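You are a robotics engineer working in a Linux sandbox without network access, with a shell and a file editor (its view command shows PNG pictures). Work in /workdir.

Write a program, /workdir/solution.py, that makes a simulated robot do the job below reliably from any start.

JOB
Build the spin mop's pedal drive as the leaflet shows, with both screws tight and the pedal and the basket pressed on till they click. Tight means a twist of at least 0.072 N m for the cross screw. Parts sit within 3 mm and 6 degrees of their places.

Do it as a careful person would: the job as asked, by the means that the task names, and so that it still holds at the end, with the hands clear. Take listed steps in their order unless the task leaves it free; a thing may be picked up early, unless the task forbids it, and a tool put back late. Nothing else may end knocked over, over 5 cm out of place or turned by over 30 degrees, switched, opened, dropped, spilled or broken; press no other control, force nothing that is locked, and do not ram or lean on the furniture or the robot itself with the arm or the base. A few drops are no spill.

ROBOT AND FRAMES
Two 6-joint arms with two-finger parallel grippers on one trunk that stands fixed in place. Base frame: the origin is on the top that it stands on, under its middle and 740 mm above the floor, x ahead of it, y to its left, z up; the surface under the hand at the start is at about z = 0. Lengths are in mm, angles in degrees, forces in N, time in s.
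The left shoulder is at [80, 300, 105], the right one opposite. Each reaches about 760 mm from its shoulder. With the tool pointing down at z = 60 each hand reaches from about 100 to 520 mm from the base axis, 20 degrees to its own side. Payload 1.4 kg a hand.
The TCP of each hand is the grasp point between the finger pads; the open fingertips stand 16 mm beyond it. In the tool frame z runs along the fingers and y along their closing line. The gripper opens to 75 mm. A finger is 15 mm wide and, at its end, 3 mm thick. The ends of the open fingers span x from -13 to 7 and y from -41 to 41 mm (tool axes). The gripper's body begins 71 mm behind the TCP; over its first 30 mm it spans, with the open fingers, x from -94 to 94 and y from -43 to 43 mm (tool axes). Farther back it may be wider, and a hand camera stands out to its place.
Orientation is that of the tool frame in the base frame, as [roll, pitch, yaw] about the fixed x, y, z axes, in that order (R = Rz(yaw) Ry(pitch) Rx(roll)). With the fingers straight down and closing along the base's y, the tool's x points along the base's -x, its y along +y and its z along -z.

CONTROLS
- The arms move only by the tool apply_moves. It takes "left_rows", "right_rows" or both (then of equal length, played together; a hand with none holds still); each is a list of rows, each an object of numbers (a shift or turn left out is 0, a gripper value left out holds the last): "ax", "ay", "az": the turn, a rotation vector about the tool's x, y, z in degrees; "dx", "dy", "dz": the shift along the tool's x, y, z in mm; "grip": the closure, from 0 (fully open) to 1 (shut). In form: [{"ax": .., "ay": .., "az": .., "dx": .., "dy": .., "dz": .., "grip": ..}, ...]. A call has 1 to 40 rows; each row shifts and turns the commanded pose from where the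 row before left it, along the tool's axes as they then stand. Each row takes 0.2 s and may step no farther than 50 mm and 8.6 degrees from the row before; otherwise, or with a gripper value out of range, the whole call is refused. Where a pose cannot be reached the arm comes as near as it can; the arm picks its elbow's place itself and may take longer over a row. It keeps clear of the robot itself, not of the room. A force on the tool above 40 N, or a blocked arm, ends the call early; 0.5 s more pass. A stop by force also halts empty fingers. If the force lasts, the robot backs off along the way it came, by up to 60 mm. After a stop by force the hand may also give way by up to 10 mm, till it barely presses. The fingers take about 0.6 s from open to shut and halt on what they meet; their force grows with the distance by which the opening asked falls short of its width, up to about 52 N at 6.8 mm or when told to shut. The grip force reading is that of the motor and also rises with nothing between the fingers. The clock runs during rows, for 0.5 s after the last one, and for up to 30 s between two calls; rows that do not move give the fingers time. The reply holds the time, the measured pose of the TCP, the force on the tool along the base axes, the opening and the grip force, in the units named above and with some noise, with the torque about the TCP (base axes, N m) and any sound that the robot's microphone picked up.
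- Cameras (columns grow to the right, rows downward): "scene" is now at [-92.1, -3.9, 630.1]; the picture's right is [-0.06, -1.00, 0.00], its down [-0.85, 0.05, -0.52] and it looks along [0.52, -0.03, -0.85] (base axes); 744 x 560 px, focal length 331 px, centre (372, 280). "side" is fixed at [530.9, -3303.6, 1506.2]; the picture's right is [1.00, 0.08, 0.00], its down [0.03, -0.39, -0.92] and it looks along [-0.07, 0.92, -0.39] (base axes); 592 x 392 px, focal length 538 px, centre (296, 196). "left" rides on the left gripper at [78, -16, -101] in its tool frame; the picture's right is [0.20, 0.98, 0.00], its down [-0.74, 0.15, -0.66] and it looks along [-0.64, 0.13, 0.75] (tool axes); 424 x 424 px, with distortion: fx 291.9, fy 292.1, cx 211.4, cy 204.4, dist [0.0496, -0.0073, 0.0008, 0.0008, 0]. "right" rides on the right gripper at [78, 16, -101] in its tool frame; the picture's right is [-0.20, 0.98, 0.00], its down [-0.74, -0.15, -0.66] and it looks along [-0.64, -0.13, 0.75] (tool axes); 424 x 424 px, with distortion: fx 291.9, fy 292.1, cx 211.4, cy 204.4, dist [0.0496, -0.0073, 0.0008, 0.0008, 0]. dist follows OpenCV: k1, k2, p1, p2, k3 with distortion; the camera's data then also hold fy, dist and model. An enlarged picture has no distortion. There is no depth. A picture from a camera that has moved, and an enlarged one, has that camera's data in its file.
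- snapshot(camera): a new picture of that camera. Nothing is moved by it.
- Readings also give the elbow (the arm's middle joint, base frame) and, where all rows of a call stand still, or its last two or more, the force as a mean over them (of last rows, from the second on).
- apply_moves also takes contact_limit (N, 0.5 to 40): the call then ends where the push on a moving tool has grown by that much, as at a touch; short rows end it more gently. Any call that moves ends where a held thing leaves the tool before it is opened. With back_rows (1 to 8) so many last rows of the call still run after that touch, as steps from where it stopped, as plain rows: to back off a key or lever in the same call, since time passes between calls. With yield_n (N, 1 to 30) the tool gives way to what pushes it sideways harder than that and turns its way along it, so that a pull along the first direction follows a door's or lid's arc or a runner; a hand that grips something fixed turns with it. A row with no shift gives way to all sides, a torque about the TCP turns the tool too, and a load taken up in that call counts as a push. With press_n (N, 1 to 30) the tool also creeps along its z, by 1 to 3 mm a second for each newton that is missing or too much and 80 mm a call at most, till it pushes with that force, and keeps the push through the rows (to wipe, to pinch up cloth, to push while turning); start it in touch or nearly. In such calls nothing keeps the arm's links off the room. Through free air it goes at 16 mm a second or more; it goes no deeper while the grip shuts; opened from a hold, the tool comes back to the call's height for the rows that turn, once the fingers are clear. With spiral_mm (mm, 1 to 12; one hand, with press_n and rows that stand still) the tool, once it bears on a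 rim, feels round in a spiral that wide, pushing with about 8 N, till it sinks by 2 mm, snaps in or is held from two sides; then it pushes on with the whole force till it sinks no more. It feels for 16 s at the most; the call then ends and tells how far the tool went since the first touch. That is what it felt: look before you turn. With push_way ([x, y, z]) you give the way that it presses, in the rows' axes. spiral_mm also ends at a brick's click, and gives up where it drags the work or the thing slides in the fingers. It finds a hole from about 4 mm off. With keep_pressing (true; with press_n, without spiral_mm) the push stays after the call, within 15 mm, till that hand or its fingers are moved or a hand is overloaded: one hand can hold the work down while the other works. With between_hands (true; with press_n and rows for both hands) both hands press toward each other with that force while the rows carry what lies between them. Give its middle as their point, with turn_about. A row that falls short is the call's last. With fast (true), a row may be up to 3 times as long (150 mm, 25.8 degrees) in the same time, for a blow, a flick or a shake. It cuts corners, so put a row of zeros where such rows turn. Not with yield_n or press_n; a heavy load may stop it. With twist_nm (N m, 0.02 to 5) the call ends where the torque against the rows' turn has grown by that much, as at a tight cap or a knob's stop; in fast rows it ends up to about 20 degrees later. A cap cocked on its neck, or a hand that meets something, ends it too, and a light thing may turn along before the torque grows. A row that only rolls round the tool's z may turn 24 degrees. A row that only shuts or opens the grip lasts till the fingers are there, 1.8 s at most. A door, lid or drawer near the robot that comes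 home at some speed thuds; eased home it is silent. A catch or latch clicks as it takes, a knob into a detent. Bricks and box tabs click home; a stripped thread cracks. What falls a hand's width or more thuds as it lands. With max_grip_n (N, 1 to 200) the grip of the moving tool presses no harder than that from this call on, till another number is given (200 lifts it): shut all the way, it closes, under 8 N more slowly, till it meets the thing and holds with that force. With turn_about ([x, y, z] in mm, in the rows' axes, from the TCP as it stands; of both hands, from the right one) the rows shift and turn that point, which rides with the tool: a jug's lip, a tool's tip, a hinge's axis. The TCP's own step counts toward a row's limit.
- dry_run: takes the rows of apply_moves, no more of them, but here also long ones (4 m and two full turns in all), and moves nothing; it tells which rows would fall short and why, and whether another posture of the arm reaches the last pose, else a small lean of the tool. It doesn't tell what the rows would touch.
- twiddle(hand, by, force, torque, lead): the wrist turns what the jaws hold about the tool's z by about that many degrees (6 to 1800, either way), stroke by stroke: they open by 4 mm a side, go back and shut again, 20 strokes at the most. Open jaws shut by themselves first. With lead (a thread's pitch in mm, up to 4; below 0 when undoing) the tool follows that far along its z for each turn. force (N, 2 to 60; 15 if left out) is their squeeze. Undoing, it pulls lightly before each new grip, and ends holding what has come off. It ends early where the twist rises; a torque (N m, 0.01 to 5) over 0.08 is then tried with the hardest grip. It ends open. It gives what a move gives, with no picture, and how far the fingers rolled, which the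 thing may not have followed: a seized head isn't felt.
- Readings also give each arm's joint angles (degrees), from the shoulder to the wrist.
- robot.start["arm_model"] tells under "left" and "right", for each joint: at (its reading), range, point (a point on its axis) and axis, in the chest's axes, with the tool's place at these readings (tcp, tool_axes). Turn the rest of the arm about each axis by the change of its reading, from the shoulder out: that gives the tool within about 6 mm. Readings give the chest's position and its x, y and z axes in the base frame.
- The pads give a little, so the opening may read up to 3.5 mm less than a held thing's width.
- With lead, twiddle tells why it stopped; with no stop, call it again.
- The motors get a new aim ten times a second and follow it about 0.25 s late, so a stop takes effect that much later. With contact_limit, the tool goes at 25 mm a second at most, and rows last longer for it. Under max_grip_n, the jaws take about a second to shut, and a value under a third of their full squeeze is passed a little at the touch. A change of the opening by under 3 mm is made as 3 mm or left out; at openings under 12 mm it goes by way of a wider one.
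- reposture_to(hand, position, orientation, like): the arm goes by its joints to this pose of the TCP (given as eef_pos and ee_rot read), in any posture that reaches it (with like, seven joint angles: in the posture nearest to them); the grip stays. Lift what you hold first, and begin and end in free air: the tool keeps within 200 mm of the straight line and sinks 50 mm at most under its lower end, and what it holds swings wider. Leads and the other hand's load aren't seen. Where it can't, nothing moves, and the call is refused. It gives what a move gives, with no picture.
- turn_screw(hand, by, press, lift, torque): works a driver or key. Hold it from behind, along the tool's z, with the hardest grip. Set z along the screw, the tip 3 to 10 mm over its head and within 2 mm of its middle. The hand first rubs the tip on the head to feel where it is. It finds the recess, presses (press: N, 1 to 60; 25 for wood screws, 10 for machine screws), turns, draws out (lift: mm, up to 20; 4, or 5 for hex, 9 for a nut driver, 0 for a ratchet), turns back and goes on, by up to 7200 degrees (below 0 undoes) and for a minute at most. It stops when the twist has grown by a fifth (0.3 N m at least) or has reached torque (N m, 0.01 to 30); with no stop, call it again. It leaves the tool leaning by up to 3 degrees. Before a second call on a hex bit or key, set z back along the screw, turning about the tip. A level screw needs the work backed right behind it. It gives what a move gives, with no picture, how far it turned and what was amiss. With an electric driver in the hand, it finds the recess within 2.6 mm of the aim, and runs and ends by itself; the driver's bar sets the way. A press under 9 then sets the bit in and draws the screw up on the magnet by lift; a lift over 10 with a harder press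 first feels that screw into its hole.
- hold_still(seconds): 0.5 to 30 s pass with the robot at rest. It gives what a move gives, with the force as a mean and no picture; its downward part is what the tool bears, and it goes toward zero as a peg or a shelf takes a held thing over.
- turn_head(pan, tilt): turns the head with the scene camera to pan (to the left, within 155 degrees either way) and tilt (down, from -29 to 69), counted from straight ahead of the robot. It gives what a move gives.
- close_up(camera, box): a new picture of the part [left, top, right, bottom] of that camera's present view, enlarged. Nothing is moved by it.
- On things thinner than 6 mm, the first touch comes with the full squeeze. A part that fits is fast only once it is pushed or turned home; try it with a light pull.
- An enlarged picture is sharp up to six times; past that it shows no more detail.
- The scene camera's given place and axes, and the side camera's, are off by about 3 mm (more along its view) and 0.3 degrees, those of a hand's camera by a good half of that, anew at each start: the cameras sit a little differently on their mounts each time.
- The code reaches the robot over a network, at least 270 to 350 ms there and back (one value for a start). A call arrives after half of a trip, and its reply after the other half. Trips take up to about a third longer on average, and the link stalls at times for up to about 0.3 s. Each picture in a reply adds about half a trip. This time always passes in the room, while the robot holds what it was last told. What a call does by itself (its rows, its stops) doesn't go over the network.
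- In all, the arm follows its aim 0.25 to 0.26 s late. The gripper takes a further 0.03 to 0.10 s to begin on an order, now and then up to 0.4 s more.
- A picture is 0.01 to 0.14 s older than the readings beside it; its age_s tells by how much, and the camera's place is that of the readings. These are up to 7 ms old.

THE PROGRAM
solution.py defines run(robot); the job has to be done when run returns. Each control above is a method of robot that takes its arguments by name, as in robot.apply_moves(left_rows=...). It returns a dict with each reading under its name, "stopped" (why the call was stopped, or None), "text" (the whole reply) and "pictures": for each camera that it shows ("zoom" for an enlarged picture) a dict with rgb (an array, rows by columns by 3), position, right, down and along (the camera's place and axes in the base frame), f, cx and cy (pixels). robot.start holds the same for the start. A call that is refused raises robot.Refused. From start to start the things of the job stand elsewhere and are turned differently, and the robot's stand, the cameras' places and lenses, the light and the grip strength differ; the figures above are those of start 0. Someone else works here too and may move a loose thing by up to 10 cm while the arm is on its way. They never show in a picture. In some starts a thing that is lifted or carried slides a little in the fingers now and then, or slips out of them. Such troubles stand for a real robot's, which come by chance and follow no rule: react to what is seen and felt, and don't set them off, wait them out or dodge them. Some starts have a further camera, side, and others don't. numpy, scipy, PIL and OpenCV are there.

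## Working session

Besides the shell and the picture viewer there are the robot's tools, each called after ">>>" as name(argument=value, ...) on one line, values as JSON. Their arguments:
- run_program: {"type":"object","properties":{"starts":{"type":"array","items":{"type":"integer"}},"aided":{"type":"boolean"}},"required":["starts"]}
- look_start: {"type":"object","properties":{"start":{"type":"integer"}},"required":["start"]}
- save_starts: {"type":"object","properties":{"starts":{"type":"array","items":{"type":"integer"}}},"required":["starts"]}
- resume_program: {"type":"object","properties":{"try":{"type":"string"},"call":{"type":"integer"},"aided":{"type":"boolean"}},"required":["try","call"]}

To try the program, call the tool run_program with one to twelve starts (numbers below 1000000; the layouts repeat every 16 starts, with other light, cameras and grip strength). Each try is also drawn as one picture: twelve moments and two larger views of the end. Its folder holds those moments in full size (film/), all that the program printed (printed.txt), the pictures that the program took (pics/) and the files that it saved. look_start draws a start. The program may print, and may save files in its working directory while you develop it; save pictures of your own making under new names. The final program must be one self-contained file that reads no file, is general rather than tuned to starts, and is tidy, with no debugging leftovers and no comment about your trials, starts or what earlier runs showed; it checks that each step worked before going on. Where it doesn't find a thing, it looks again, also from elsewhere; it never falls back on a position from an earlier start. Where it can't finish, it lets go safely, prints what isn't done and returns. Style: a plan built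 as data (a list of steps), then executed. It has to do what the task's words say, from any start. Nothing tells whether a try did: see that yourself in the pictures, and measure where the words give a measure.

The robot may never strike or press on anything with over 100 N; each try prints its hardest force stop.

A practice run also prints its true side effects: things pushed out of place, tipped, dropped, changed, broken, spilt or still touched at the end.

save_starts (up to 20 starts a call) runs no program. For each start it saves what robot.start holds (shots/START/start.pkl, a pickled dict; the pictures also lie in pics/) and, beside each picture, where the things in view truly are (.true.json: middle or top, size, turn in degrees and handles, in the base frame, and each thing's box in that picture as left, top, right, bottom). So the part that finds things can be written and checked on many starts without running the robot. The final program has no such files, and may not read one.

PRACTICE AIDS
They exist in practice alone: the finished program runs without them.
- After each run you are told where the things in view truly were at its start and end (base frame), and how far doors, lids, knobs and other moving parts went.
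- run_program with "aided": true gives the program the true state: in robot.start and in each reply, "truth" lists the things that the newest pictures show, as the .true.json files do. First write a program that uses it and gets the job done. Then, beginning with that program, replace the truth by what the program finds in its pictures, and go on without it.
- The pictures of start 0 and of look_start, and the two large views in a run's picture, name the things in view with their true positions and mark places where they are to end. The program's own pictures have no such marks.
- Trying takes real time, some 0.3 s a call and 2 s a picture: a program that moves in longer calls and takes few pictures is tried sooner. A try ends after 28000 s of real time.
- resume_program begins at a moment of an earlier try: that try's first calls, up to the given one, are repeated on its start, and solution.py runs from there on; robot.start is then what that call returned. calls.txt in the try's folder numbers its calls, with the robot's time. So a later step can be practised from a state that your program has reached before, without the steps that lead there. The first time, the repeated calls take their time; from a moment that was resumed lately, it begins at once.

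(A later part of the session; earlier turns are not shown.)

```bash
cd /workdir; wc -l src/*.py dev/*.py | tail -70; cat src/a_base.py src/b_kin.py
```

```text
    50 dev/e3.py
    22 dev/e4.py
    23 dev/e5.py
    25 dev/e6.py
    23 dev/fr.py
    50 dev/geo.py
    74 dev/hook.py
    50 dev/kc.py
    35 dev/kc2.py
    51 dev/kin0.py
    51 dev/lib.py
    12 dev/m1.py
    42 dev/m10.py
    30 dev/m11.py
    25 dev/m12.py
    34 dev/m13.py
    32 dev/m2.py
    11 dev/m3.py
    20 dev/m4.py
    25 dev/m5.py
    22 dev/m6.py
    23 dev/m7.py
    16 dev/m8.py
    24 dev/m9.py
    50 dev/parts.py
    29 dev/parts2.py
    48 dev/parts3.py
    15 dev/plan.py
    15 dev/s1.py
    15 dev/s2.py
    16 dev/s3.py
     5 dev/s4.py
    17 dev/s5.py
     4 dev/s6.py
     8 dev/s7.py
    13 dev/s8.py
    23 dev/simtest.py
     8 dev/sub.py
    13 dev/t1.py
    18 dev/t10.py
    39 dev/t11.py
     7 dev/t12.py
    19 dev/t13.py
    29 dev/t14.py
    19 dev/t15.py
    23 dev/t16.py
    12 dev/t17.py
     8 dev/t18.py
     8 dev/t19.py
    15 dev/t2.py
    21 dev/t20.py
    22 dev/t22.py
    12 dev/t23.py
    12 dev/t24.py
    18 dev/t25.py
    21 dev/t26.py
    28 dev/t3.py
     7 dev/t30.py
    16 dev/t31.py
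     7 dev/t32.py
    26 dev/t4.py
    12 dev/t5.py
     9 dev/t6.py
    11 dev/t7.py
    10 dev/t8.py
    15 dev/t9.py
     7 dev/tr.py
    13 dev/util.py
    26 dev/v.py
  3854 total
"""Builds the spin mop's pedal drive with two arms, a head camera and two hand cameras.

Things are found by fitting their edges in the pictures. The same fits calibrate the arms as the work goes on.
Lengths are in mm and angles in radians, unless a name or a comment says otherwise.
"""
from contextlib import suppress
from dataclasses import dataclass, field, replace
from functools import cached_property
from itertools import count, product

import cv2
import numpy as np
from numpy import cos, degrees, pi, radians, sin
from numpy.linalg import norm
from scipy.ndimage import gaussian_filter1d
from scipy.spatial.transform import Rotation


class Trouble(Exception):
    """Something did not work out; the text says what."""


# ---------------------------------------------------------------- poses

X, Y, UP = np.eye(3)


def turn(axis, angle):
    """Rotation matrices about x, y or z (0, 1, 2), for one angle or an array of them."""
    R = np.zeros(np.shape(angle) + (3, 3))
    i, j = (axis + 1) % 3, (axis + 2) % 3
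    R[..., axis, axis] = 1
    R[..., i, i] = R[..., j, j] = cos(angle)
    R[..., j, i], R[..., i, j] = sin(angle), -sin(angle)
    return R


def pose(rot=np.eye(3), at=(0, 0, 0)):
    T = np.zeros(np.broadcast_shapes(np.shape(rot)[:-2], np.shape(at)[:-1]) + (4, 4))
    T[..., :3, :3], T[..., :3, 3], T[..., 3, 3] = rot, at, 1
    return T


def shift(x=0.0, y=0.0, z=0.0):
    return pose(at=np.stack(np.broadcast_arrays(x, y, z), -1))


def spin(angle, axis=2):
    return pose(turn(axis, angle))


def flat(x, y, yaw):
    return shift(x, y) @ spin(yaw)


def raised(T, height):
    return shift(z=height) @ T


def inv(T):
    back = T[..., :3, :3].swapaxes(-1, -2)
    return pose(back, -(back @ T[..., :3, 3:])[..., 0])


def carry(T, points):
    points = np.asarray(points, float)
    return points @ T[..., :3, :3].swapaxes(-1, -2) + (T[..., None, :3, 3] if points.ndim > 1 else T[..., :3, 3])


def unit(v):
    return v / (norm(v, axis=-1, keepdims=True) + 1e-12)


def wrap(angle, period=2 * pi):
    return (angle + period / 2) % period - period / 2


def yaw_of(T):
    return np.arctan2(T[..., 1, 0] - T[..., 0, 1], T[..., 0, 0] + T[..., 1, 1])


def lean_of(T):
    return np.arccos(np.clip(T[..., 2, 2], -1, 1))


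def levelled(T):
    return flat(T[0, 3], T[1, 3], yaw_of(T))


def from_twist(x):
    """The pose for a shift x[:3] and a rotation vector x[3:]."""
    return pose(cv2.Rodrigues(np.array(x[3:6], float))[0], x[:3])


def to_twist(T):
    return np.concatenate([T[..., :3, 3], Rotation.from_matrix(T[..., :3, :3]).as_rotvec()], -1)


def blend(A, B, share):
    return A @ from_twist(to_twist(inv(A) @ B) * share)


def adjoint(T):
    """Turns a twist in the frame T into the same twist in the frame that T is given in."""
    R = T[:3, :3]
    return np.block([[R, np.cross(T[:3, 3], R.T).T], [np.zeros((3, 3)), R]])


def doubt(shifts, turns):
    """Standard deviations of a twist, from mm and degrees."""
    return np.r_[np.broadcast_to(shifts, 3), radians(np.broadcast_to(turns, 3))]


# ---------------------------------------------------------------- the arms' kinematics
# Joints: base yaw, shoulder, elbow, wrist pitch, wrist swing, roll. All zero: upper arm up, forearm level, tool down.

SIDES = {"left": 1, "right": -1}
DOWN = np.diag([-1.0, 1.0, -1.0])
UPPER_ARM, FOREARM, WRIST_DROP = 264.0, np.array([245.0, 0.0, 60.0]), 74.0
WRIST_TO_TCP = np.array([-44.0, 0.0, -166.3])
LINKS = np.array([[0, 0, 105], [20, 0, 0], [0, 0, UPPER_ARM], FOREARM, [0, 0, -WRIST_DROP], [0, 0, 0]])
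AXES = (2, 1, 1, 1, 0, 2)
LOWEST, HIGHEST = radians([-148, -88, -88, -178, -88, -118]), radians([148, 118, 85, -2, 88, 118])


def foot_of(hand):
    return shift(60, 300 * SIDES[hand])


def chain(foot, q):
    """The frames of the six joints and of the tool, for one posture or an array of them."""
    frames = [foot]
    for j in range(6):
        frames.append(frames[-1] @ pose(turn(AXES[j], q[..., j]), LINKS[j]))
    return frames[1:] + [frames[-1] @ pose(DOWN, WRIST_TO_TCP)]


def solve_joints(foot, tool):
    """The elbow-up posture for tool poses; not a number where they are too far away."""
    local = inv(foot) @ tool
    R = local[..., :3, :3] @ DOWN
    wrist = local[..., :3, 3] - R @ WRIST_TO_TCP - LINKS[0]
    yaw = np.arctan2(wrist[..., 1], wrist[..., 0])
    M = turn(2, -yaw) @ R
    pitch = np.arctan2(M[..., 0, 2], M[..., 2, 2])
    out = np.hypot(wrist[..., 0], wrist[..., 1]) - LINKS[1, 0] + WRIST_DROP * sin(pitch)
    up = wrist[..., 2] + WRIST_DROP * cos(pitch)
    span = np.hypot(out, up)
    with np.errstate(invalid="ignore"):
        shoulder = np.arctan2(out, up) - np.arccos((UPPER_ARM ** 2 + span ** 2 - FOREARM @ FOREARM) / (2 * UPPER_ARM * span))
    elbow = wrap(np.arctan2(out - UPPER_ARM * sin(shoulder), up - UPPER_ARM * cos(shoulder))
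                 - np.arctan2(FOREARM[0], FOREARM[2]) - shoulder)
    return np.stack([yaw, shoulder, elbow, pitch - shoulder - elbow, -np.arcsin(M[..., 1, 2].clip(-1, 1)),
                     np.arctan2(M[..., 1, 0], M[..., 1, 1])], -1)


def leeway(q):
    """How far postures stay from the joints' ends and from a stretched elbow; below zero where they cannot be had."""
    margins = np.concatenate([q - LOWEST, HIGHEST - q, q[..., 2:3] + radians(66)], -1)
    return np.nan_to_num(margins.min(-1), nan=-1.0)


def read_pose(reply, hand):
    return pose(Rotation.from_euler("xyz", reply[hand + "_ee_rot"], degrees=True).as_matrix(), reply[hand + "_eef_pos"])


def picture_pose(picture):
    u, _, v = np.linalg.svd(np.array([picture["right"], picture["down"], picture["along"]], float).T)
    return pose(u @ v, picture["position"])
```

```bash
cd /workdir; cat src/h_arm.py
```

```text
# ---------------------------------------------------------------- moving an arm

class Arm:
    """One arm. 'q' is what its joints read, 'goal' what they should and 'aim' what they were last told; poses are
    true ones, by the calibration. The joints stick: each stops short by a lag, which is learnt for both directions and added to the next order."""
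    STIFFNESS = 1000 * np.array([80, 80, 80, 10, 10, 10.0])

    def __init__(self, robot, hand, model):
        self.robot, self.hand, self.model = robot, hand, model
        self.lag = radians([[-0.22, -0.43, -0.3, -0.19, -0.37, -0.28], [0.22, 0.65, 0.35, 0.21, 0.33, 0.3]])
        self.q, self.aim, self.goal, self.slack, self.creep = None, None, None, np.zeros(6), self.lag.copy()
        self.load, self.grasp, self.squeeze = None, None, None
        self.read(robot.start)

    def read(self, reply):
        q = solve_joints(foot_of(self.hand), read_pose(reply, self.hand))
        if self.q is not None:
            self.slack = np.clip(self.slack - (q - self.q) / radians(0.13), -1, 1)
        self.q, self.width, self.reply = q, reply[self.hand + "_width"], reply

    @property
    def frames(self):
        return self.model.frames(self.hand, self.q, self.slack)

    @property
    def pose(self):
        return self.frames[-1]

    @property
    def force(self):
        return np.array(self.reply[self.hand + "_contact_force"])

    def joints_for(self, T):
        """What the joints read when the tool has gone from here to the poses T."""
        true = solve_joints(self.model.foot(self.hand), T)
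        travel = true - self.q - self.model.offsets(self.hand, self.slack)
        return true - self.model.offsets(self.hand, np.clip(self.slack - travel / radians(0.03), -1, 1))

    def levers(self, point, frames=None):
        """How a point that rides with the tool moves with each joint."""
        return np.array([np.cross(F[:3, axis], point - F[:3, 3]) for F, axis in zip(frames or self.frames, AXES)]).T

    def anchor(self):
        """Tells the arm to be where it is, so that the aim is known."""
        self.aim, place = self.q, {key: self.reply[f"{self.hand}_{name}"] for key, name in (("position", "eef_pos"), ("orientation", "ee_rot"))}
        self.read(self.robot.reposture_to(hand=self.hand, **place))

    def send(self, aims, width=None, **options):
        """Plays rows through these aims of the joints. Tells whether all of them ran."""
        if self.aim is None:
            self.anchor()
        poses = chain(foot_of(self.hand), np.r_[[self.aim], aims])[-1]
        steps = to_twist(inv(poses[:-1]) @ poses[1:]) * [1, 1, 1, 180 / pi, 180 / pi, 180 / pi]
        long = np.flatnonzero((norm(steps[:, :3], axis=1) > 49.5) | (norm(steps[:, 3:], axis=1) > 8.5))
        if len(long):
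            return self.send(np.insert(aims, long, (np.r_[[self.aim], aims][long] + aims[long]) / 2, axis=0), width, **options)
        rows = [dict(zip(("dx", "dy", "dz", "ax", "ay", "az"), step)) for step in steps.tolist()]
        if width is not None:
            rows = [dict(row, grip=float(np.clip(1 - width / 75, 0, 1))) for row in rows]
        for first in range(0, len(rows), 40):
            self.read(self.robot.apply_moves(**{self.hand + "_rows": rows[first:first + 40]}, **options))
            if self.reply["stopped"] or any("out of reach" in key for key in self.reply):
                self.aim = None
                return False
        self.aim = aims[-1]
        return True

    def led(self, path):
        """The aims that make the joints follow a path; a joint that is to stay keeps its aim."""
        travel = np.diff(np.r_[[self.q], path], axis=0)
        ahead = np.cumsum(travel[::-1], axis=0)[::-1]
        way = np.tanh(np.where(np.abs(travel) > radians(0.1), travel, ahead[0]) / radians(0.06))
        aims = path - self.lag.mean(0) + way * (self.lag[1] - self.lag[0]) / 2
        return aims if self.aim is None else np.where(travel.any(0), aims, self.aim)

    def relax(self):
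        """Stops pushing, by aiming each joint at where it is."""
        self.send(self.q[None] - self.lag.mean(0))

    def follow(self, path, width=None, free=True):
        """Moves along a path of joint readings. In free air the lags are learnt from where it ends."""
        if leeway(path).min() < 0:
            raise Trouble(f"the {self.hand} hand cannot reach that far")
        self.goal, last = path[-1], path[-1] - np.r_[[self.q], path][max(len(path) - 3, 0)]
        if not self.send(self.led(path), width):
            raise Trouble(f"the {self.hand} arm was stopped: {self.reply['stopped'] or 'out of reach'}")
        for j in np.flatnonzero((np.abs(last) > radians(0.1)) & free):
            side = int(last[j] < 0)
            self.lag[side, j] += 0.3 * np.clip(self.q[j] - self.aim[j] - self.lag[side, j], -0.008, 0.008)

    def between(self, A, B, step):
        """Poses on the straight way from A to B, at most 'step' mm apart and closer at the end."""
        twist = to_twist(inv(A) @ B)
        n = int(max(norm(twist[:3]), 250 * norm(twist[3:])) / step) + 1
        return np.array([A @ from_twist(twist * k / n) for k in [*range(1, n), n - 0.4, n - 0.1, n]])

    def line(self, T, step=15, width=None, free=True):
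        self.follow(self.joints_for(self.between(self.pose, T, step)), width, free)

    def lifted(self, T, height):
        """The posture from which the shoulder alone lets the tool down by this much, to the pose T."""
        q = self.joints_for(T)
        return q - np.eye(6)[1] * height / norm(T[:2, 3] - self.model.frames(self.hand, q)[1][:2, 3])

    def hover(self, T, height, step=8):
        """Goes to where the shoulder alone lets the tool down to the pose T, by about this height."""
        self.line(self.model.frames(self.hand, self.lifted(T, height), self.slack)[-1], step)
        if self.pose[2, 3] < T[2, 3] + height - 3:
            self.rise(T[2, 3] + height - self.pose[2, 3])

    def trimmed(self, T, point, radius):
        """The posture, reached by shoulder and wrist alone, that has a point of the tool where the pose T has it and is
        turned alike about the vertical; and how far each joint's share of the way moves things within this radius."""
        q = self.q.copy()
        for _ in range(3):
            frames = self.model.frames(self.hand, q, self.slack)
            here = carry(frames[-1], point)
            levers = np.r_[self.levers(here, frames), [[radius * F[2, axis] for F, axis in zip(frames, AXES)]]]
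            miss = np.r_[carry(T, point) - here, radius * yaw_of(T @ inv(frames[-1]))]
            joints = [1, 3, 4, 5] if abs(levers[3, 5]) > 20 else [1, 3, 4]
            q[joints] += np.linalg.solve(levers[:len(joints), joints], miss[:len(joints)])
        return q, np.abs(q - self.q) * norm(levers, axis=0)

    def settle(self, T, point, radius=0.0, within=0.5):
        """Moves the wrist till the shoulder alone would let a point of the tool down to where the pose T has it.
        Small steps would only make a joint stick and jump, so one that is off backs away and creeps up anew."""
        for tries in range(14):
            self.goal, misses = self.trimmed(T, point, radius)
            off = (misses > within + 0.03 * tries) & (np.arange(6) > 2)
            if not off.any():
                break
            side = (self.levers(carry(self.pose, point))[2] > 0).astype(int), np.arange(6)
            aim = np.where(off, self.goal - self.creep[side], self.q - self.lag.mean(0))
            self.send(aim + np.outer([1, 1, 0.7, 0.45, 0.25, 0.1, 0], radians(1.2) * off * (2 * side[0] - 1)))
            self.creep[side] += 0.3 * off * np.clip(self.q - aim - self.creep[side], -0.01, 0.01)
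        say('settled after', tries)

    def sink(self, T, point, patience=1.5):
        """Lets a point of the tool down by the shoulder alone, to the height that the pose T has it at, or till the
        shoulder has fallen behind by 'patience' degrees. Gives how far it has stayed above that height."""
        behind, shoulder = 0.0, self.q[1] - self.lag[0, 1] - radians(0.2)
        for _ in range(60):
            here = carry(self.pose, point)
            above, lever = here[2] - carry(T, point)[2], -self.levers(here)[2, 1]
            if above < 0.8 or behind > radians(patience):
                break
            step = np.clip(0.7 * above / lever, radians(0.25), radians(0.6 + 100 / lever))
            aim = self.goal + np.clip(0.5 * (self.goal - self.q), -0.003, 0.003) - self.lag.mean(0)
            aim[1] = shoulder = shoulder + step
            if not self.send(aim[None]):
                break
            moved = (here[2] - carry(self.pose, point)[2]) / lever
            behind = 0.0 if moved > 0.6 * step else behind + step - moved
        return carry(self.pose, point)[2] - carry(T, point)[2]

    def push(self, posture, point, force):
        """Aims so far beyond a posture that the tool, held up there, pushes at this point with the force and does not lean."""
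        aim = posture - self.lag.mean(0) + force @ self.levers(point) / self.STIFFNESS
        self.send(np.linspace(self.aim, aim, 4)[1:])

    def rise(self, height):
        """Lifts the tool by the shoulder alone."""
        goal = self.pose[2, 3] + height
        for _ in range(4):
            angle = (goal - self.pose[2, 3]) / norm(self.levers(self.pose[:3, 3])[:, 1])
            self.follow(self.q - np.outer([0.4, 0.8, 1], np.eye(6)[1] * angle))
            if self.pose[2, 3] > goal - 1.5:
                return

    @property
    def grips(self):
        """Whether the shut fingers stand as far apart as they should on the thing."""
        return -3.6 < self.width - self.grasp.width < 1.5

    def set_fingers(self, width, squeeze=None):
        options = {} if squeeze in (None, self.squeeze) else {"max_grip_n": squeeze}
        self.squeeze = squeeze or self.squeeze
        if self.aim is None:
            self.anchor()
        self.send(self.aim[None], width, **options)
```

```bash
cd /workdir; cat src/l_hand.py src/m_job.py
```

```text
# ---------------------------------------------------------------- taking and setting down

class Lost(Trouble):
    """A thing is not where it was thought to be."""

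    def __init__(self, thing):
        super().__init__(f"the {thing.name} is not where it was seen")
        self.thing = thing


class Handler(Chooser):
    """Picks things up and brings them somewhere."""
    IN_HAND, ASTRAY = doubt([1.2, 0.5, 1.0], [1.5, 3, 3]), doubt([2, 2, 2], 4)

    def in_sight(self, arm, thing, tool):
        """The share of the thing's edges that the hand's camera would have in sight with the tool at this pose."""
        lens = self.lenses[arm.hand]
        lens.pose = tool @ self.model.mount(arm.hand)
        others = [(fingers(arm.width), tool)] + ([(arm.load.kind.shape, tool @ arm.load.place)] if arm.load else [])
        others += [(rider.kind.shape, rider.pose) for rider in self.known(thing) if rider.root is thing]
        return Edges(lens, thing.kind.shape, thing.pose, others, 100).share

    def peephole(self, arm, thing, tool):
        """A posture near this pose of the tool from which the camera sees the thing past the load."""
        angles = np.arange(12) * pi / 6
        tools = np.concatenate([[tool]] + [shift(far * cos(angles), far * sin(angles), 4) @ tool for far in (40, 80, 120, 160)])
        q = arm.joints_for(tools)
        if self.in_sight(arm, thing, tool) > 0.25:
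            return q[0]
        can = np.flatnonzero(np.isfinite(strain(q)))
        can = can[self.room(arm, self.obstacles(arm), q[can], arm.width, arm.load) > 6] if len(can) else can
        return q[max(can, default=0, key=lambda k: min(self.in_sight(arm, thing, tools[k]), 0.4) - norm(tools[k] - tool) / 1000)]

    def see(self, arm, thing, reach):
        """Looks at a thing on the table, unless the fingers or their load hide it."""
        if self.in_sight(arm, thing, arm.pose) > 0.2 and not any(self.sight(arm.hand, thing, far) for far in (reach, 2 * reach + 6)):
            raise Lost(thing)

    def see_spring(self, view):
        """Finds how the spring lies on its rest, and how its coil is turned."""
        spring, rest = self.things["spring"], self.things["rest"]
        others, rolls = self.hiding(view, spring, spring.middle), radians(np.arange(0, 360, 24))
        starts = rest.pose @ shift(x=np.array([-1, 1])[:, None], z=SPRING_ON_REST) @ spin(rolls, 1)
        found = max((fit(view, spring_shape(), T, doubt([0.6, 0.2, 0.2], [0.5, 8, 1]), 0.6, others, rest.pose[:3, :3])
                     for T in starts.reshape(-1, 4, 4)), key=lambda f: f.merit)
        place = inv(rest.pose) @ found.pose
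        say('spring', found.merit, place[:3, 3], degrees(np.arctan2(place[0, 2], place[2, 2])))
        if found.merit < 0.4:
            raise Lost(spring)
        spring.kind.shape, spring.place = spring_shape(np.arctan2(place[0, 2], place[2, 2])), shift(np.clip(place[0, 3], -1, 1), 0, SPRING_ON_REST)

    def see_before_pick(self, arm, thing, reach):
        self.see(arm, thing.root, reach)
        if thing.parent:
            view = self.picture(arm.hand, thing.middle, thing.kind.shape.radius + 6)
            if thing.parent.name == "rest":
                self.see_spring(view)
            elif not self.sight_rider(view, thing, [thing.pose], 3, self.ASTRAY):
                raise Lost(thing)

    def see_load(self, arm):
        """Finds how the load sits in the fingers."""
        thing = arm.load
        for reach, spread in ((3, self.IN_HAND), (10, 4 * self.IN_HAND)):
            view = self.picture(arm.hand, thing.middle, thing.kind.shape.radius + reach + 3)
            if arm.grips and self.sight_rider(view, thing, [thing.pose], reach, spread):
                return
        if not arm.grips:
            raise Trouble(f"the {thing.name} has slipped from the fingers")

    def reach_for(self, thing, hold):
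        """Brings the open fingers around the thing. Fingertips that are to be near the table feel their way down to it."""
        arm, grasp = hold.arm, hold.grasp
        pinch, width = carry(inv(hold.tool), grasp.centre), grasp.width + 2 * self.GAP
        self.acquaint(arm)
        thing.tried.append((arm.hand, thing.pose @ hold.tool))
        if (thing.pose @ hold.tool)[2, 0] < -0.45:
            self.travel(arm, self.vantage(arm, thing.middle, (170, 220)), width)
            self.see_before_pick(arm, thing, 12)
        self.travel(arm, arm.joints_for(backed_off(thing, thing.pose @ hold.tool, 30)), width)
        self.see_before_pick(arm, thing, 12)
        arm.hover(thing.pose @ hold.tool, 14)
        self.see_before_pick(arm, thing, 4)
        target = thing.pose @ hold.tool
        arm.settle(target, pinch, within=0.6)
        short = arm.sink(raised(target, -6), pinch, 1.0) - 6 if isinstance(grasp, HeadGrasp) else arm.sink(target, pinch)
        arm.relax()
        say('pick short', short, 'miss', carry(inv(target) @ arm.pose, pinch) - pinch)

    def pick(self, thing, hold):
        arm, grasp = hold.arm, hold.grasp
        self.reach_for(thing, hold)
        arm.grasp = grasp
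        arm.set_fingers(0, grasp.force)
        say('closed', arm.width)
        if not arm.grips:
            self.withdraw(arm, thing, self.GAP)
            raise Trouble(f"the fingers missed the {thing.name}")
        held = inv(arm.pose) @ thing.pose
        twist = to_twist(held @ hold.tool)[3:] * [0, 1, 0]
        arm.load = thing
        thing.put(pose(at=carry(held, grasp.centre) * [1, 0, 1]) @ from_twist(np.r_[0, 0, 0, twist])
                  @ pose(at=-carry(inv(hold.tool), grasp.centre)) @ inv(hold.tool), arm)
        arm.line(raised(arm.pose, 25), 8)
        self.see_load(arm)

    def withdraw(self, arm, thing, gap):
        arm.relax()
        arm.set_fingers(arm.grasp.width + 2 * gap)
        arm.rise(12)
        arm.line(backed_off(thing, arm.pose, 25), 6)

    def let_go(self, arm, parent):
        thing, arm.load = arm.load, None
        thing.put(inv(parent.pose) @ thing.pose if parent else levelled(thing.pose @ inv(thing.kind.lie)) @ thing.kind.lie, parent)
        self.withdraw(arm, thing, self.LET_GO)

    def lay_down(self, arm, place):
        thing = arm.load
        self.travel(arm, arm.joints_for(raised(place, 40) @ inv(thing.place)))
        self.see_load(arm)
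        arm.hover(place @ inv(thing.place), 9)
        arm.sink(raised(place, -3) @ inv(thing.place), thing.place[:3, 3], 1.0)
        self.let_go(arm, None)
        thing.tried.clear()
        self.see(arm, thing, 8)

    def put_aside(self, arm):
        """Lays the load on the handiest free place of the table."""
        thing = arm.load
        spots, room = self.free_spots(thing, 18)
        tools = spots @ inv(thing.place)
        costs = awkward(arm, tools, raised(tools, 40)) + np.exp(2 - room / 15) + norm(spots[:, :3, 3] - thing.middle, axis=1) / 300
        few = np.argsort(costs)[:min(200, np.isfinite(costs).sum())]
        if not len(few):
            raise Trouble(f"there is no room to lay the {thing.name} down")
        costs = costs[few] + self.crowded(arm, self.obstacles(arm), tools[few], raised(tools[few], 40), arm.width + 2 * self.LET_GO)
        tried = list(thing.tried)
        self.lay_down(arm, spots[few[np.argmin(costs)]])
        thing.tried = tried

    def fetch(self, thing, goals, lift, grasp):
        """Takes the thing in a hand so that it can get to one of the goals, by way of the table if need be."""
        for _ in range(3):
            hold = self.choose_hold(thing, goals, lift, grasp)
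            relay = self.choose_relay(thing, goals, lift, grasp) if hold.cost > 9 and thing.name != "spring" else Hold(np.inf)
            say(thing.name, 'direct', hold.cost, 'relay', relay.cost)
            if hold.cost < relay.cost:
                self.pick(thing, hold)
                return hold
            if relay.arm is None:
                break
            self.pick(thing, relay)
            self.lay_down(relay.arm, relay.goal)
        raise Trouble(f"no hand can bring the {thing.name} to its place")
# ---------------------------------------------------------------- putting the drive together

@dataclass
class Step:
    """One line of the plan. A part's seat is given on its host, with the number of turns about z that suit it alike, the
    height over it at which the part first meets something, the height from which it is let down, and the part it must fit to."""
    text: str
    action: object
    part: str
    host: str = "housing"
    seat: tuple = None
    turns: int = 1
    entry: float = 0.0
    lift: float = 0.0
    mate: str = None


class Builder(Handler):
    """Does the steps of the plan."""
    SEATED, NUDGES = doubt([1.5, 1.5, 0.2], [0.2, 0.2, 2]), ((0, 0), (0, 0), (0.9, 0), (-0.9, 0), (0, 0.9), (0, -0.9))

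    def seats(self, step):
        """The poses on its host in which a part fits to its mate as that now lies."""
        at, phase = np.array(step.seat), 0.0
        mate = self.things.get(step.mate)
        if mate and mate.parent is self.things[step.host]:
            yaw = yaw_of(mate.place)
            phase = {"spindle": pi + pi / 12 - yaw * 22 / 12, "white gear": pi / 28 - (yaw - pi) * 10 / 28,
                     "basket": yaw + SQUARE_PHASE}.get(step.part, 0.0)
            if step.part == "spring":
                at[1] = (carry(mate.place, [0, 57, 0])[1] + INNER_WALL) / 2
            if step.part in ("pedal", "basket"):
                at[:2] = carry(mate.place, [*(PEG if step.part == "pedal" else (0, 0)), 0])[:2]
        return shift(*at) @ spin(phase + np.linspace(0, 2 * pi, step.turns, endpoint=False))

    def seat(self, step):
        """That seat which is turned most like the part."""
        seats, now = self.seats(step), inv(self.things[step.host].pose) @ self.things[step.part].pose
        return seats[np.argmin(np.abs(wrap(yaw_of(seats) - yaw_of(now))))]

    def offset(self, step):
        """The part's shift and turn from its seat."""
        return to_twist(inv(self.things[step.host].pose @ self.seat(step)) @ self.things[step.part].pose)

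    # ------------------------------------------------------------ the work's place

    def site_costs(self, sites, plan):
        """Roughly how awkward the plan would be with the housing at these poses."""
        total = np.zeros(len(sites))
        for step in (step for step in plan if step.seat):
            thing, seats = self.things[step.part], self.seats(step)
            goals = sites[:, None] @ seats[::max(1, len(seats) // 4)]
            upright = shift(*step.seat) @ spin(np.arange(6) * pi / 3) @ pose(DOWN, [0, 0, 45 if step.host == "cover" else 20])
            turning = np.min([np.sort(awkward(arm, sites[:, None] @ upright, raised(sites[:, None] @ upright, 25)))[:, :3].mean(1)
                              for arm in self.arms.values()], axis=0)
            costs = [np.minimum(turning, 10) + 6]
            for arm in self.arms.values() if thing.place is not None else ():
                picks = self.pick_costs(arm, thing, thing.kind.grasps[0])
                few = np.argsort(picks)[:10]
                tools = goals[:, :, None] @ thing.kind.grasps[0].poses[few]
                costs.append((picks[few] + awkward(arm, tools, raised(tools, step.lift))).min((1, 2)))
            total += np.min(costs, axis=0) + (np.minimum(turning, 50) if step.part[:5] in ("screw", "pedal", "baske") else 0)
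        return total

    def draw_near(self, step, plan):
        """Sets the housing where the hands can work on it from straight above."""
        housing = self.things["housing"]
        sites, room = self.free_spots(housing, 12)
        some = self.dice.permutation(len(sites))[:900]
        costs = self.site_costs(np.r_[[housing.pose], sites[some]], plan) + np.r_[-4, np.exp(3 - room[some] / 12)]
        order = np.argsort(costs)
        say('sites', len(sites), 'stay', costs[0], 'best', costs[order[:3]], [(sites[some[k - 1]][:2, 3].round().tolist(), round(degrees(yaw_of(sites[some[k - 1]])))) for k in order[:1]])
        for k in order[:30]:
            if k == 0:
                return
            hold = self.choose_hold(housing, sites[some[k - 1]][None], 40, housing.kind.grasps[0])
            if hold.cost < 12:
                self.pick(housing, hold)
                return self.lay_down(hold.arm, hold.goal)

    # ------------------------------------------------------------ putting parts in

    def inspect(self, thing, starts, spread):
        """Looks at a part on the assembly, from where the working hand is or else from better places."""
        arm = self.arms[self.working]
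        for again in range(3):
            local = carry(inv(self.camera(arm.hand)), thing.middle)
            if again or norm(local) > 260 or norm(local[:2]) > 0.6 * local[2]:
                self.travel(arm, self.vantage(arm, thing.middle, (160, 210), novelty=2.0 * again))
            self.see(arm, thing.root, 6)
            view = self.picture(arm.hand, thing.middle, thing.kind.shape.radius + 8)
            if self.sight_rider(view, thing, thing.parent.pose @ starts, 3, spread):
                return True
        return False

    def inspect_mate(self, step):
        mate = self.things[step.mate]
        turns = radians(np.arange(-45, 45, 6) if step.part == "basket" else np.zeros(1))
        if not self.inspect(mate, mate.place @ spin(turns), self.SEATED):
            raise Trouble(f"the {mate.name} cannot be made out")

    def over(self, arm, step, height, nudge=(0, 0)):
        """The tool's pose that has the load so high over its seat."""
        return raised(self.things[step.host].pose @ shift(*nudge) @ self.seat(step), height) @ inv(arm.load.place)

    def bring(self, step, grasp=None):
        """Fetches the part and holds it over its seat. Gives the arm."""
        thing, host = self.things[step.part], self.things[step.host]
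        if step.mate:
            self.inspect_mate(step)
        hold = self.fetch(thing, host.pose @ self.seats(step), step.lift, grasp or thing.kind.grasps[0])
        arm = hold.arm
        seat = inv(host.pose) @ hold.goal
        self.travel(arm, self.peephole(arm, host.root, raised(hold.goal, step.lift) @ inv(thing.place)))
        self.see_load(arm)
        self.see(arm, host.root, 8)
        if norm(thing.pose[:2, 3] - hold.goal[:2, 3]) > 20:
            arm.line(raised(host.pose @ seat, step.lift) @ inv(thing.place))
        say(step.part, arm.hand, 'tilt', degrees(lean_of(arm.pose @ pose(DOWN))), 'q', degrees(arm.q).round())
        return arm

    def line_up(self, arm, step, height, nudge=(0, 0)):
        """Brings the load to where the shoulder alone lets it down to this height over its seat."""
        arm.hover(self.over(arm, step, height, nudge), 6)
        self.see(arm, self.things[step.host].root, 4)
        arm.settle(self.over(arm, step, height, nudge), arm.load.place[:3, 3], arm.load.kind.shape.radius)
        say('lined up', height, rel(self, step))

    def sink_to(self, arm, step, height):
        """Lets the load down towards this height over its seat, and gives the height at which it stays."""
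        stays = height + arm.sink(self.over(arm, step, height), arm.load.place[:3, 3])
        say('sunk', height, rel(self, step), arm.force)
        return stays

    def thread_on(self, arm, step, depth):
        """Lets the load down till it is that deep past its first contact, trying anew while it catches on something."""
        for nudge in self.NUDGES:
            self.line_up(arm, step, step.entry, nudge)
            if self.sink_to(arm, step, step.entry - depth - 3) < step.entry - depth:
                return
            arm.rise(8)
            self.see_load(arm)
        raise Trouble(f"the {step.part} does not go into its place")

    def confirm(self, step, play=(2.5, 2.5)):
        """Checks that the part lies on its seat."""
        thing, released = self.things[step.part], self.things[step.part].place
        seen = self.inspect(thing, np.array([self.seat(step)]), self.SEATED)
        say('confirm', seen, rel(self, step))
        if not seen or (np.abs(self.offset(step)[:2]) > play).any():
            thing.place = released
            raise Trouble(f"the {step.part} does not lie on its seat")

    def lay_bar(self, step, plan):
        """Lets the bar into its channel and slides it to the front stop, which leaves room for the spring."""
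        arm = self.bring(step)
        self.thread_on(arm, step, 2.5)
        arm.line(self.over(arm, step, 0.2, (0, -4.5)), 1.5, free=False)
        self.let_go(arm, self.things["housing"])
        self.confirm(step, (2.5, 6))

    def lay_spring(self, step, plan):
        """Lays the spring behind the bar. One that can only be taken by its ends is let fall the last few mm."""
        spring, housing = self.things["spring"], self.things["housing"]
        across, endwise = spring.kind.grasps
        if self.choose_hold(spring, housing.pose @ self.seats(step), step.lift, across).cost > 25:
            step = replace(step, seat=np.add(step.seat, [0, 0, 4]), entry=step.entry - 4)
            across = endwise
        arm = self.bring(step, across)
        self.thread_on(arm, step, step.entry - 2)
        self.let_go(arm, housing)
        self.confirm(plan[0], (2.5, 4))

    def jiggle(self, arm, step, pivot, angles, home):
        """Lets the threaded load down, turning it to and fro about its pivot (by degrees) till it is as low as 'home'."""
        height = self.sink_to(arm, step, -3)
        for angle in radians(angles):
            if height < home:
                break
            about = pose(at=carry(arm.load.pose, pivot))
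            arm.line(raised(about @ spin(angle) @ inv(about) @ arm.pose, -2.5), 12, free=False)
            height = self.sink_to(arm, step, -3)

    def mount_gear(self, step, plan):
        """Threads a gear on its pin, and turns it while its teeth stand on those of its neighbours."""
        arm = self.bring(step)
        self.thread_on(arm, step, 3)
        arm.line(self.over(arm, step, 6), 2.5, free=False)
        self.jiggle(arm, step, np.zeros(3), [7, -14, 25, -36, 45, -50], 3)
        self.let_go(arm, self.things["housing"])
        self.confirm(step)

    def close_cover(self, step, plan):
        """Lets the cover down over the spindle and its collars over the posts."""
        arm = self.bring(step)
        self.thread_on(arm, step, 3)
        arm.line(self.over(arm, step, 7), 2.5, free=False)
        _dump(self, '6 cover low')
        self.jiggle(arm, step, (PINS["spindle"], AXLE_Y, 0), [1.5, -3, 4, -5, 6, -7], 1.5)
        self.let_go(arm, self.things["housing"])
        self.confirm_cover(step)

    def confirm_cover(self, step):
        """From now on it is the cover that shows where the assembly is; the housing must be seen right under it."""
        cover, housing = self.things["cover"], self.things["housing"]
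        cover.kind.lie = shift(*step.seat)
        cover.put(levelled(cover.pose) @ cover.kind.lie)
        housing.put(inv(cover.kind.lie), cover)
        arm = self.arms[self.working]
        self.travel(arm, self.vantage(arm, carry(housing.pose, [-50, -40, 10]), (200, 260)))
        view = self.picture(arm.hand, housing.middle, 120)
        fits = [self.fitted(view, thing, [thing.pose], 5, doubt(2, 2)) for thing in (housing, cover)]
        say('cover on housing', to_twist(inv(fits[0].pose) @ fits[1].pose) * [1, 1, 1, 57.3, 57.3, 57.3])
        self.see(arm, cover, 6)

    def drop_screw(self, step, plan):
        """Stands a screw in its hole."""
        arm = self.bring(step)
        self.thread_on(arm, step, 2)
        self.let_go(arm, self.things["cover"])
        self.confirm(step)

    def press_on(self, step, plan):
        """Sets a part on its peg and presses ever harder till it clicks."""
        arm = self.bring(step)
        thing = arm.load
        self.thread_on(arm, step, 2)
        _dump(self, step.part + ' on')
        point = thing.pose[:3, 3]
        posture = arm.q - np.eye(6)[1] * self.offset(step)[2] / arm.levers(point)[2, 1]
        for force in range(5, 36, 5):
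            arm.push(posture, thing.pose[:3, 3], -force * UP)
            say('press', force, rel(self, step), arm.force, 'lag', degrees(arm.q - arm.aim), 'tau', arm.force @ arm.levers(thing.pose[:3, 3]) / 1000)
        self.see_load(arm)
        self.let_go(arm, self.things["housing"])
        self.confirm(step)


PLAN = [
    Step("set the housing down within easy reach", Builder.draw_near, "housing"),
    Step("lay the toothed bar in its channel", Builder.lay_bar, "bar", seat=(CHANNEL_X, -42, 4.7), entry=7.5, lift=33),
    Step("lay the spring behind the bar", Builder.lay_spring, "spring", seat=(-52.5, 28, 10.7), turns=2, entry=8, lift=35, mate="bar"),
    Step("put the yellow gear on the middle pin", Builder.mount_gear, "yellow gear",
         seat=(PINS["yellow gear"], AXLE_Y, 4.8), turns=24, entry=27, lift=48),
    Step("put the red spindle on the end pin", Builder.mount_gear, "spindle",
         seat=(PINS["spindle"], AXLE_Y, 4.8), turns=12, entry=22, lift=48, mate="yellow gear"),
    Step("put the white gear on the first pin", Builder.mount_gear, "white gear",
         seat=(PINS["white gear"], AXLE_Y, 4.8), turns=28, entry=27, lift=48, mate="yellow gear"),
    Step("put the cover on", Builder.close_cover, "cover", seat=(0, 0, 12.9), entry=33, lift=72),
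    Step("stand the first screw in its hole", Builder.drop_screw, "screw 1", "cover", (*POSTS[0], 17.1), turns=36, entry=8, lift=33),
    Step("stand the second screw in its hole", Builder.drop_screw, "screw 2", "cover", (*POSTS[1], 17.1), turns=36, entry=8, lift=33),
    Step("press the pedal on till it clicks", Builder.press_on, "pedal", seat=(-50.1, -86, 14.25), turns=2, entry=9, lift=36, mate="bar"),
    Step("press the basket on till it clicks", Builder.press_on, "basket",
         seat=(PINS["spindle"], AXLE_Y, 50.8), turns=4, entry=18, lift=38, mate="spindle"),
]
```

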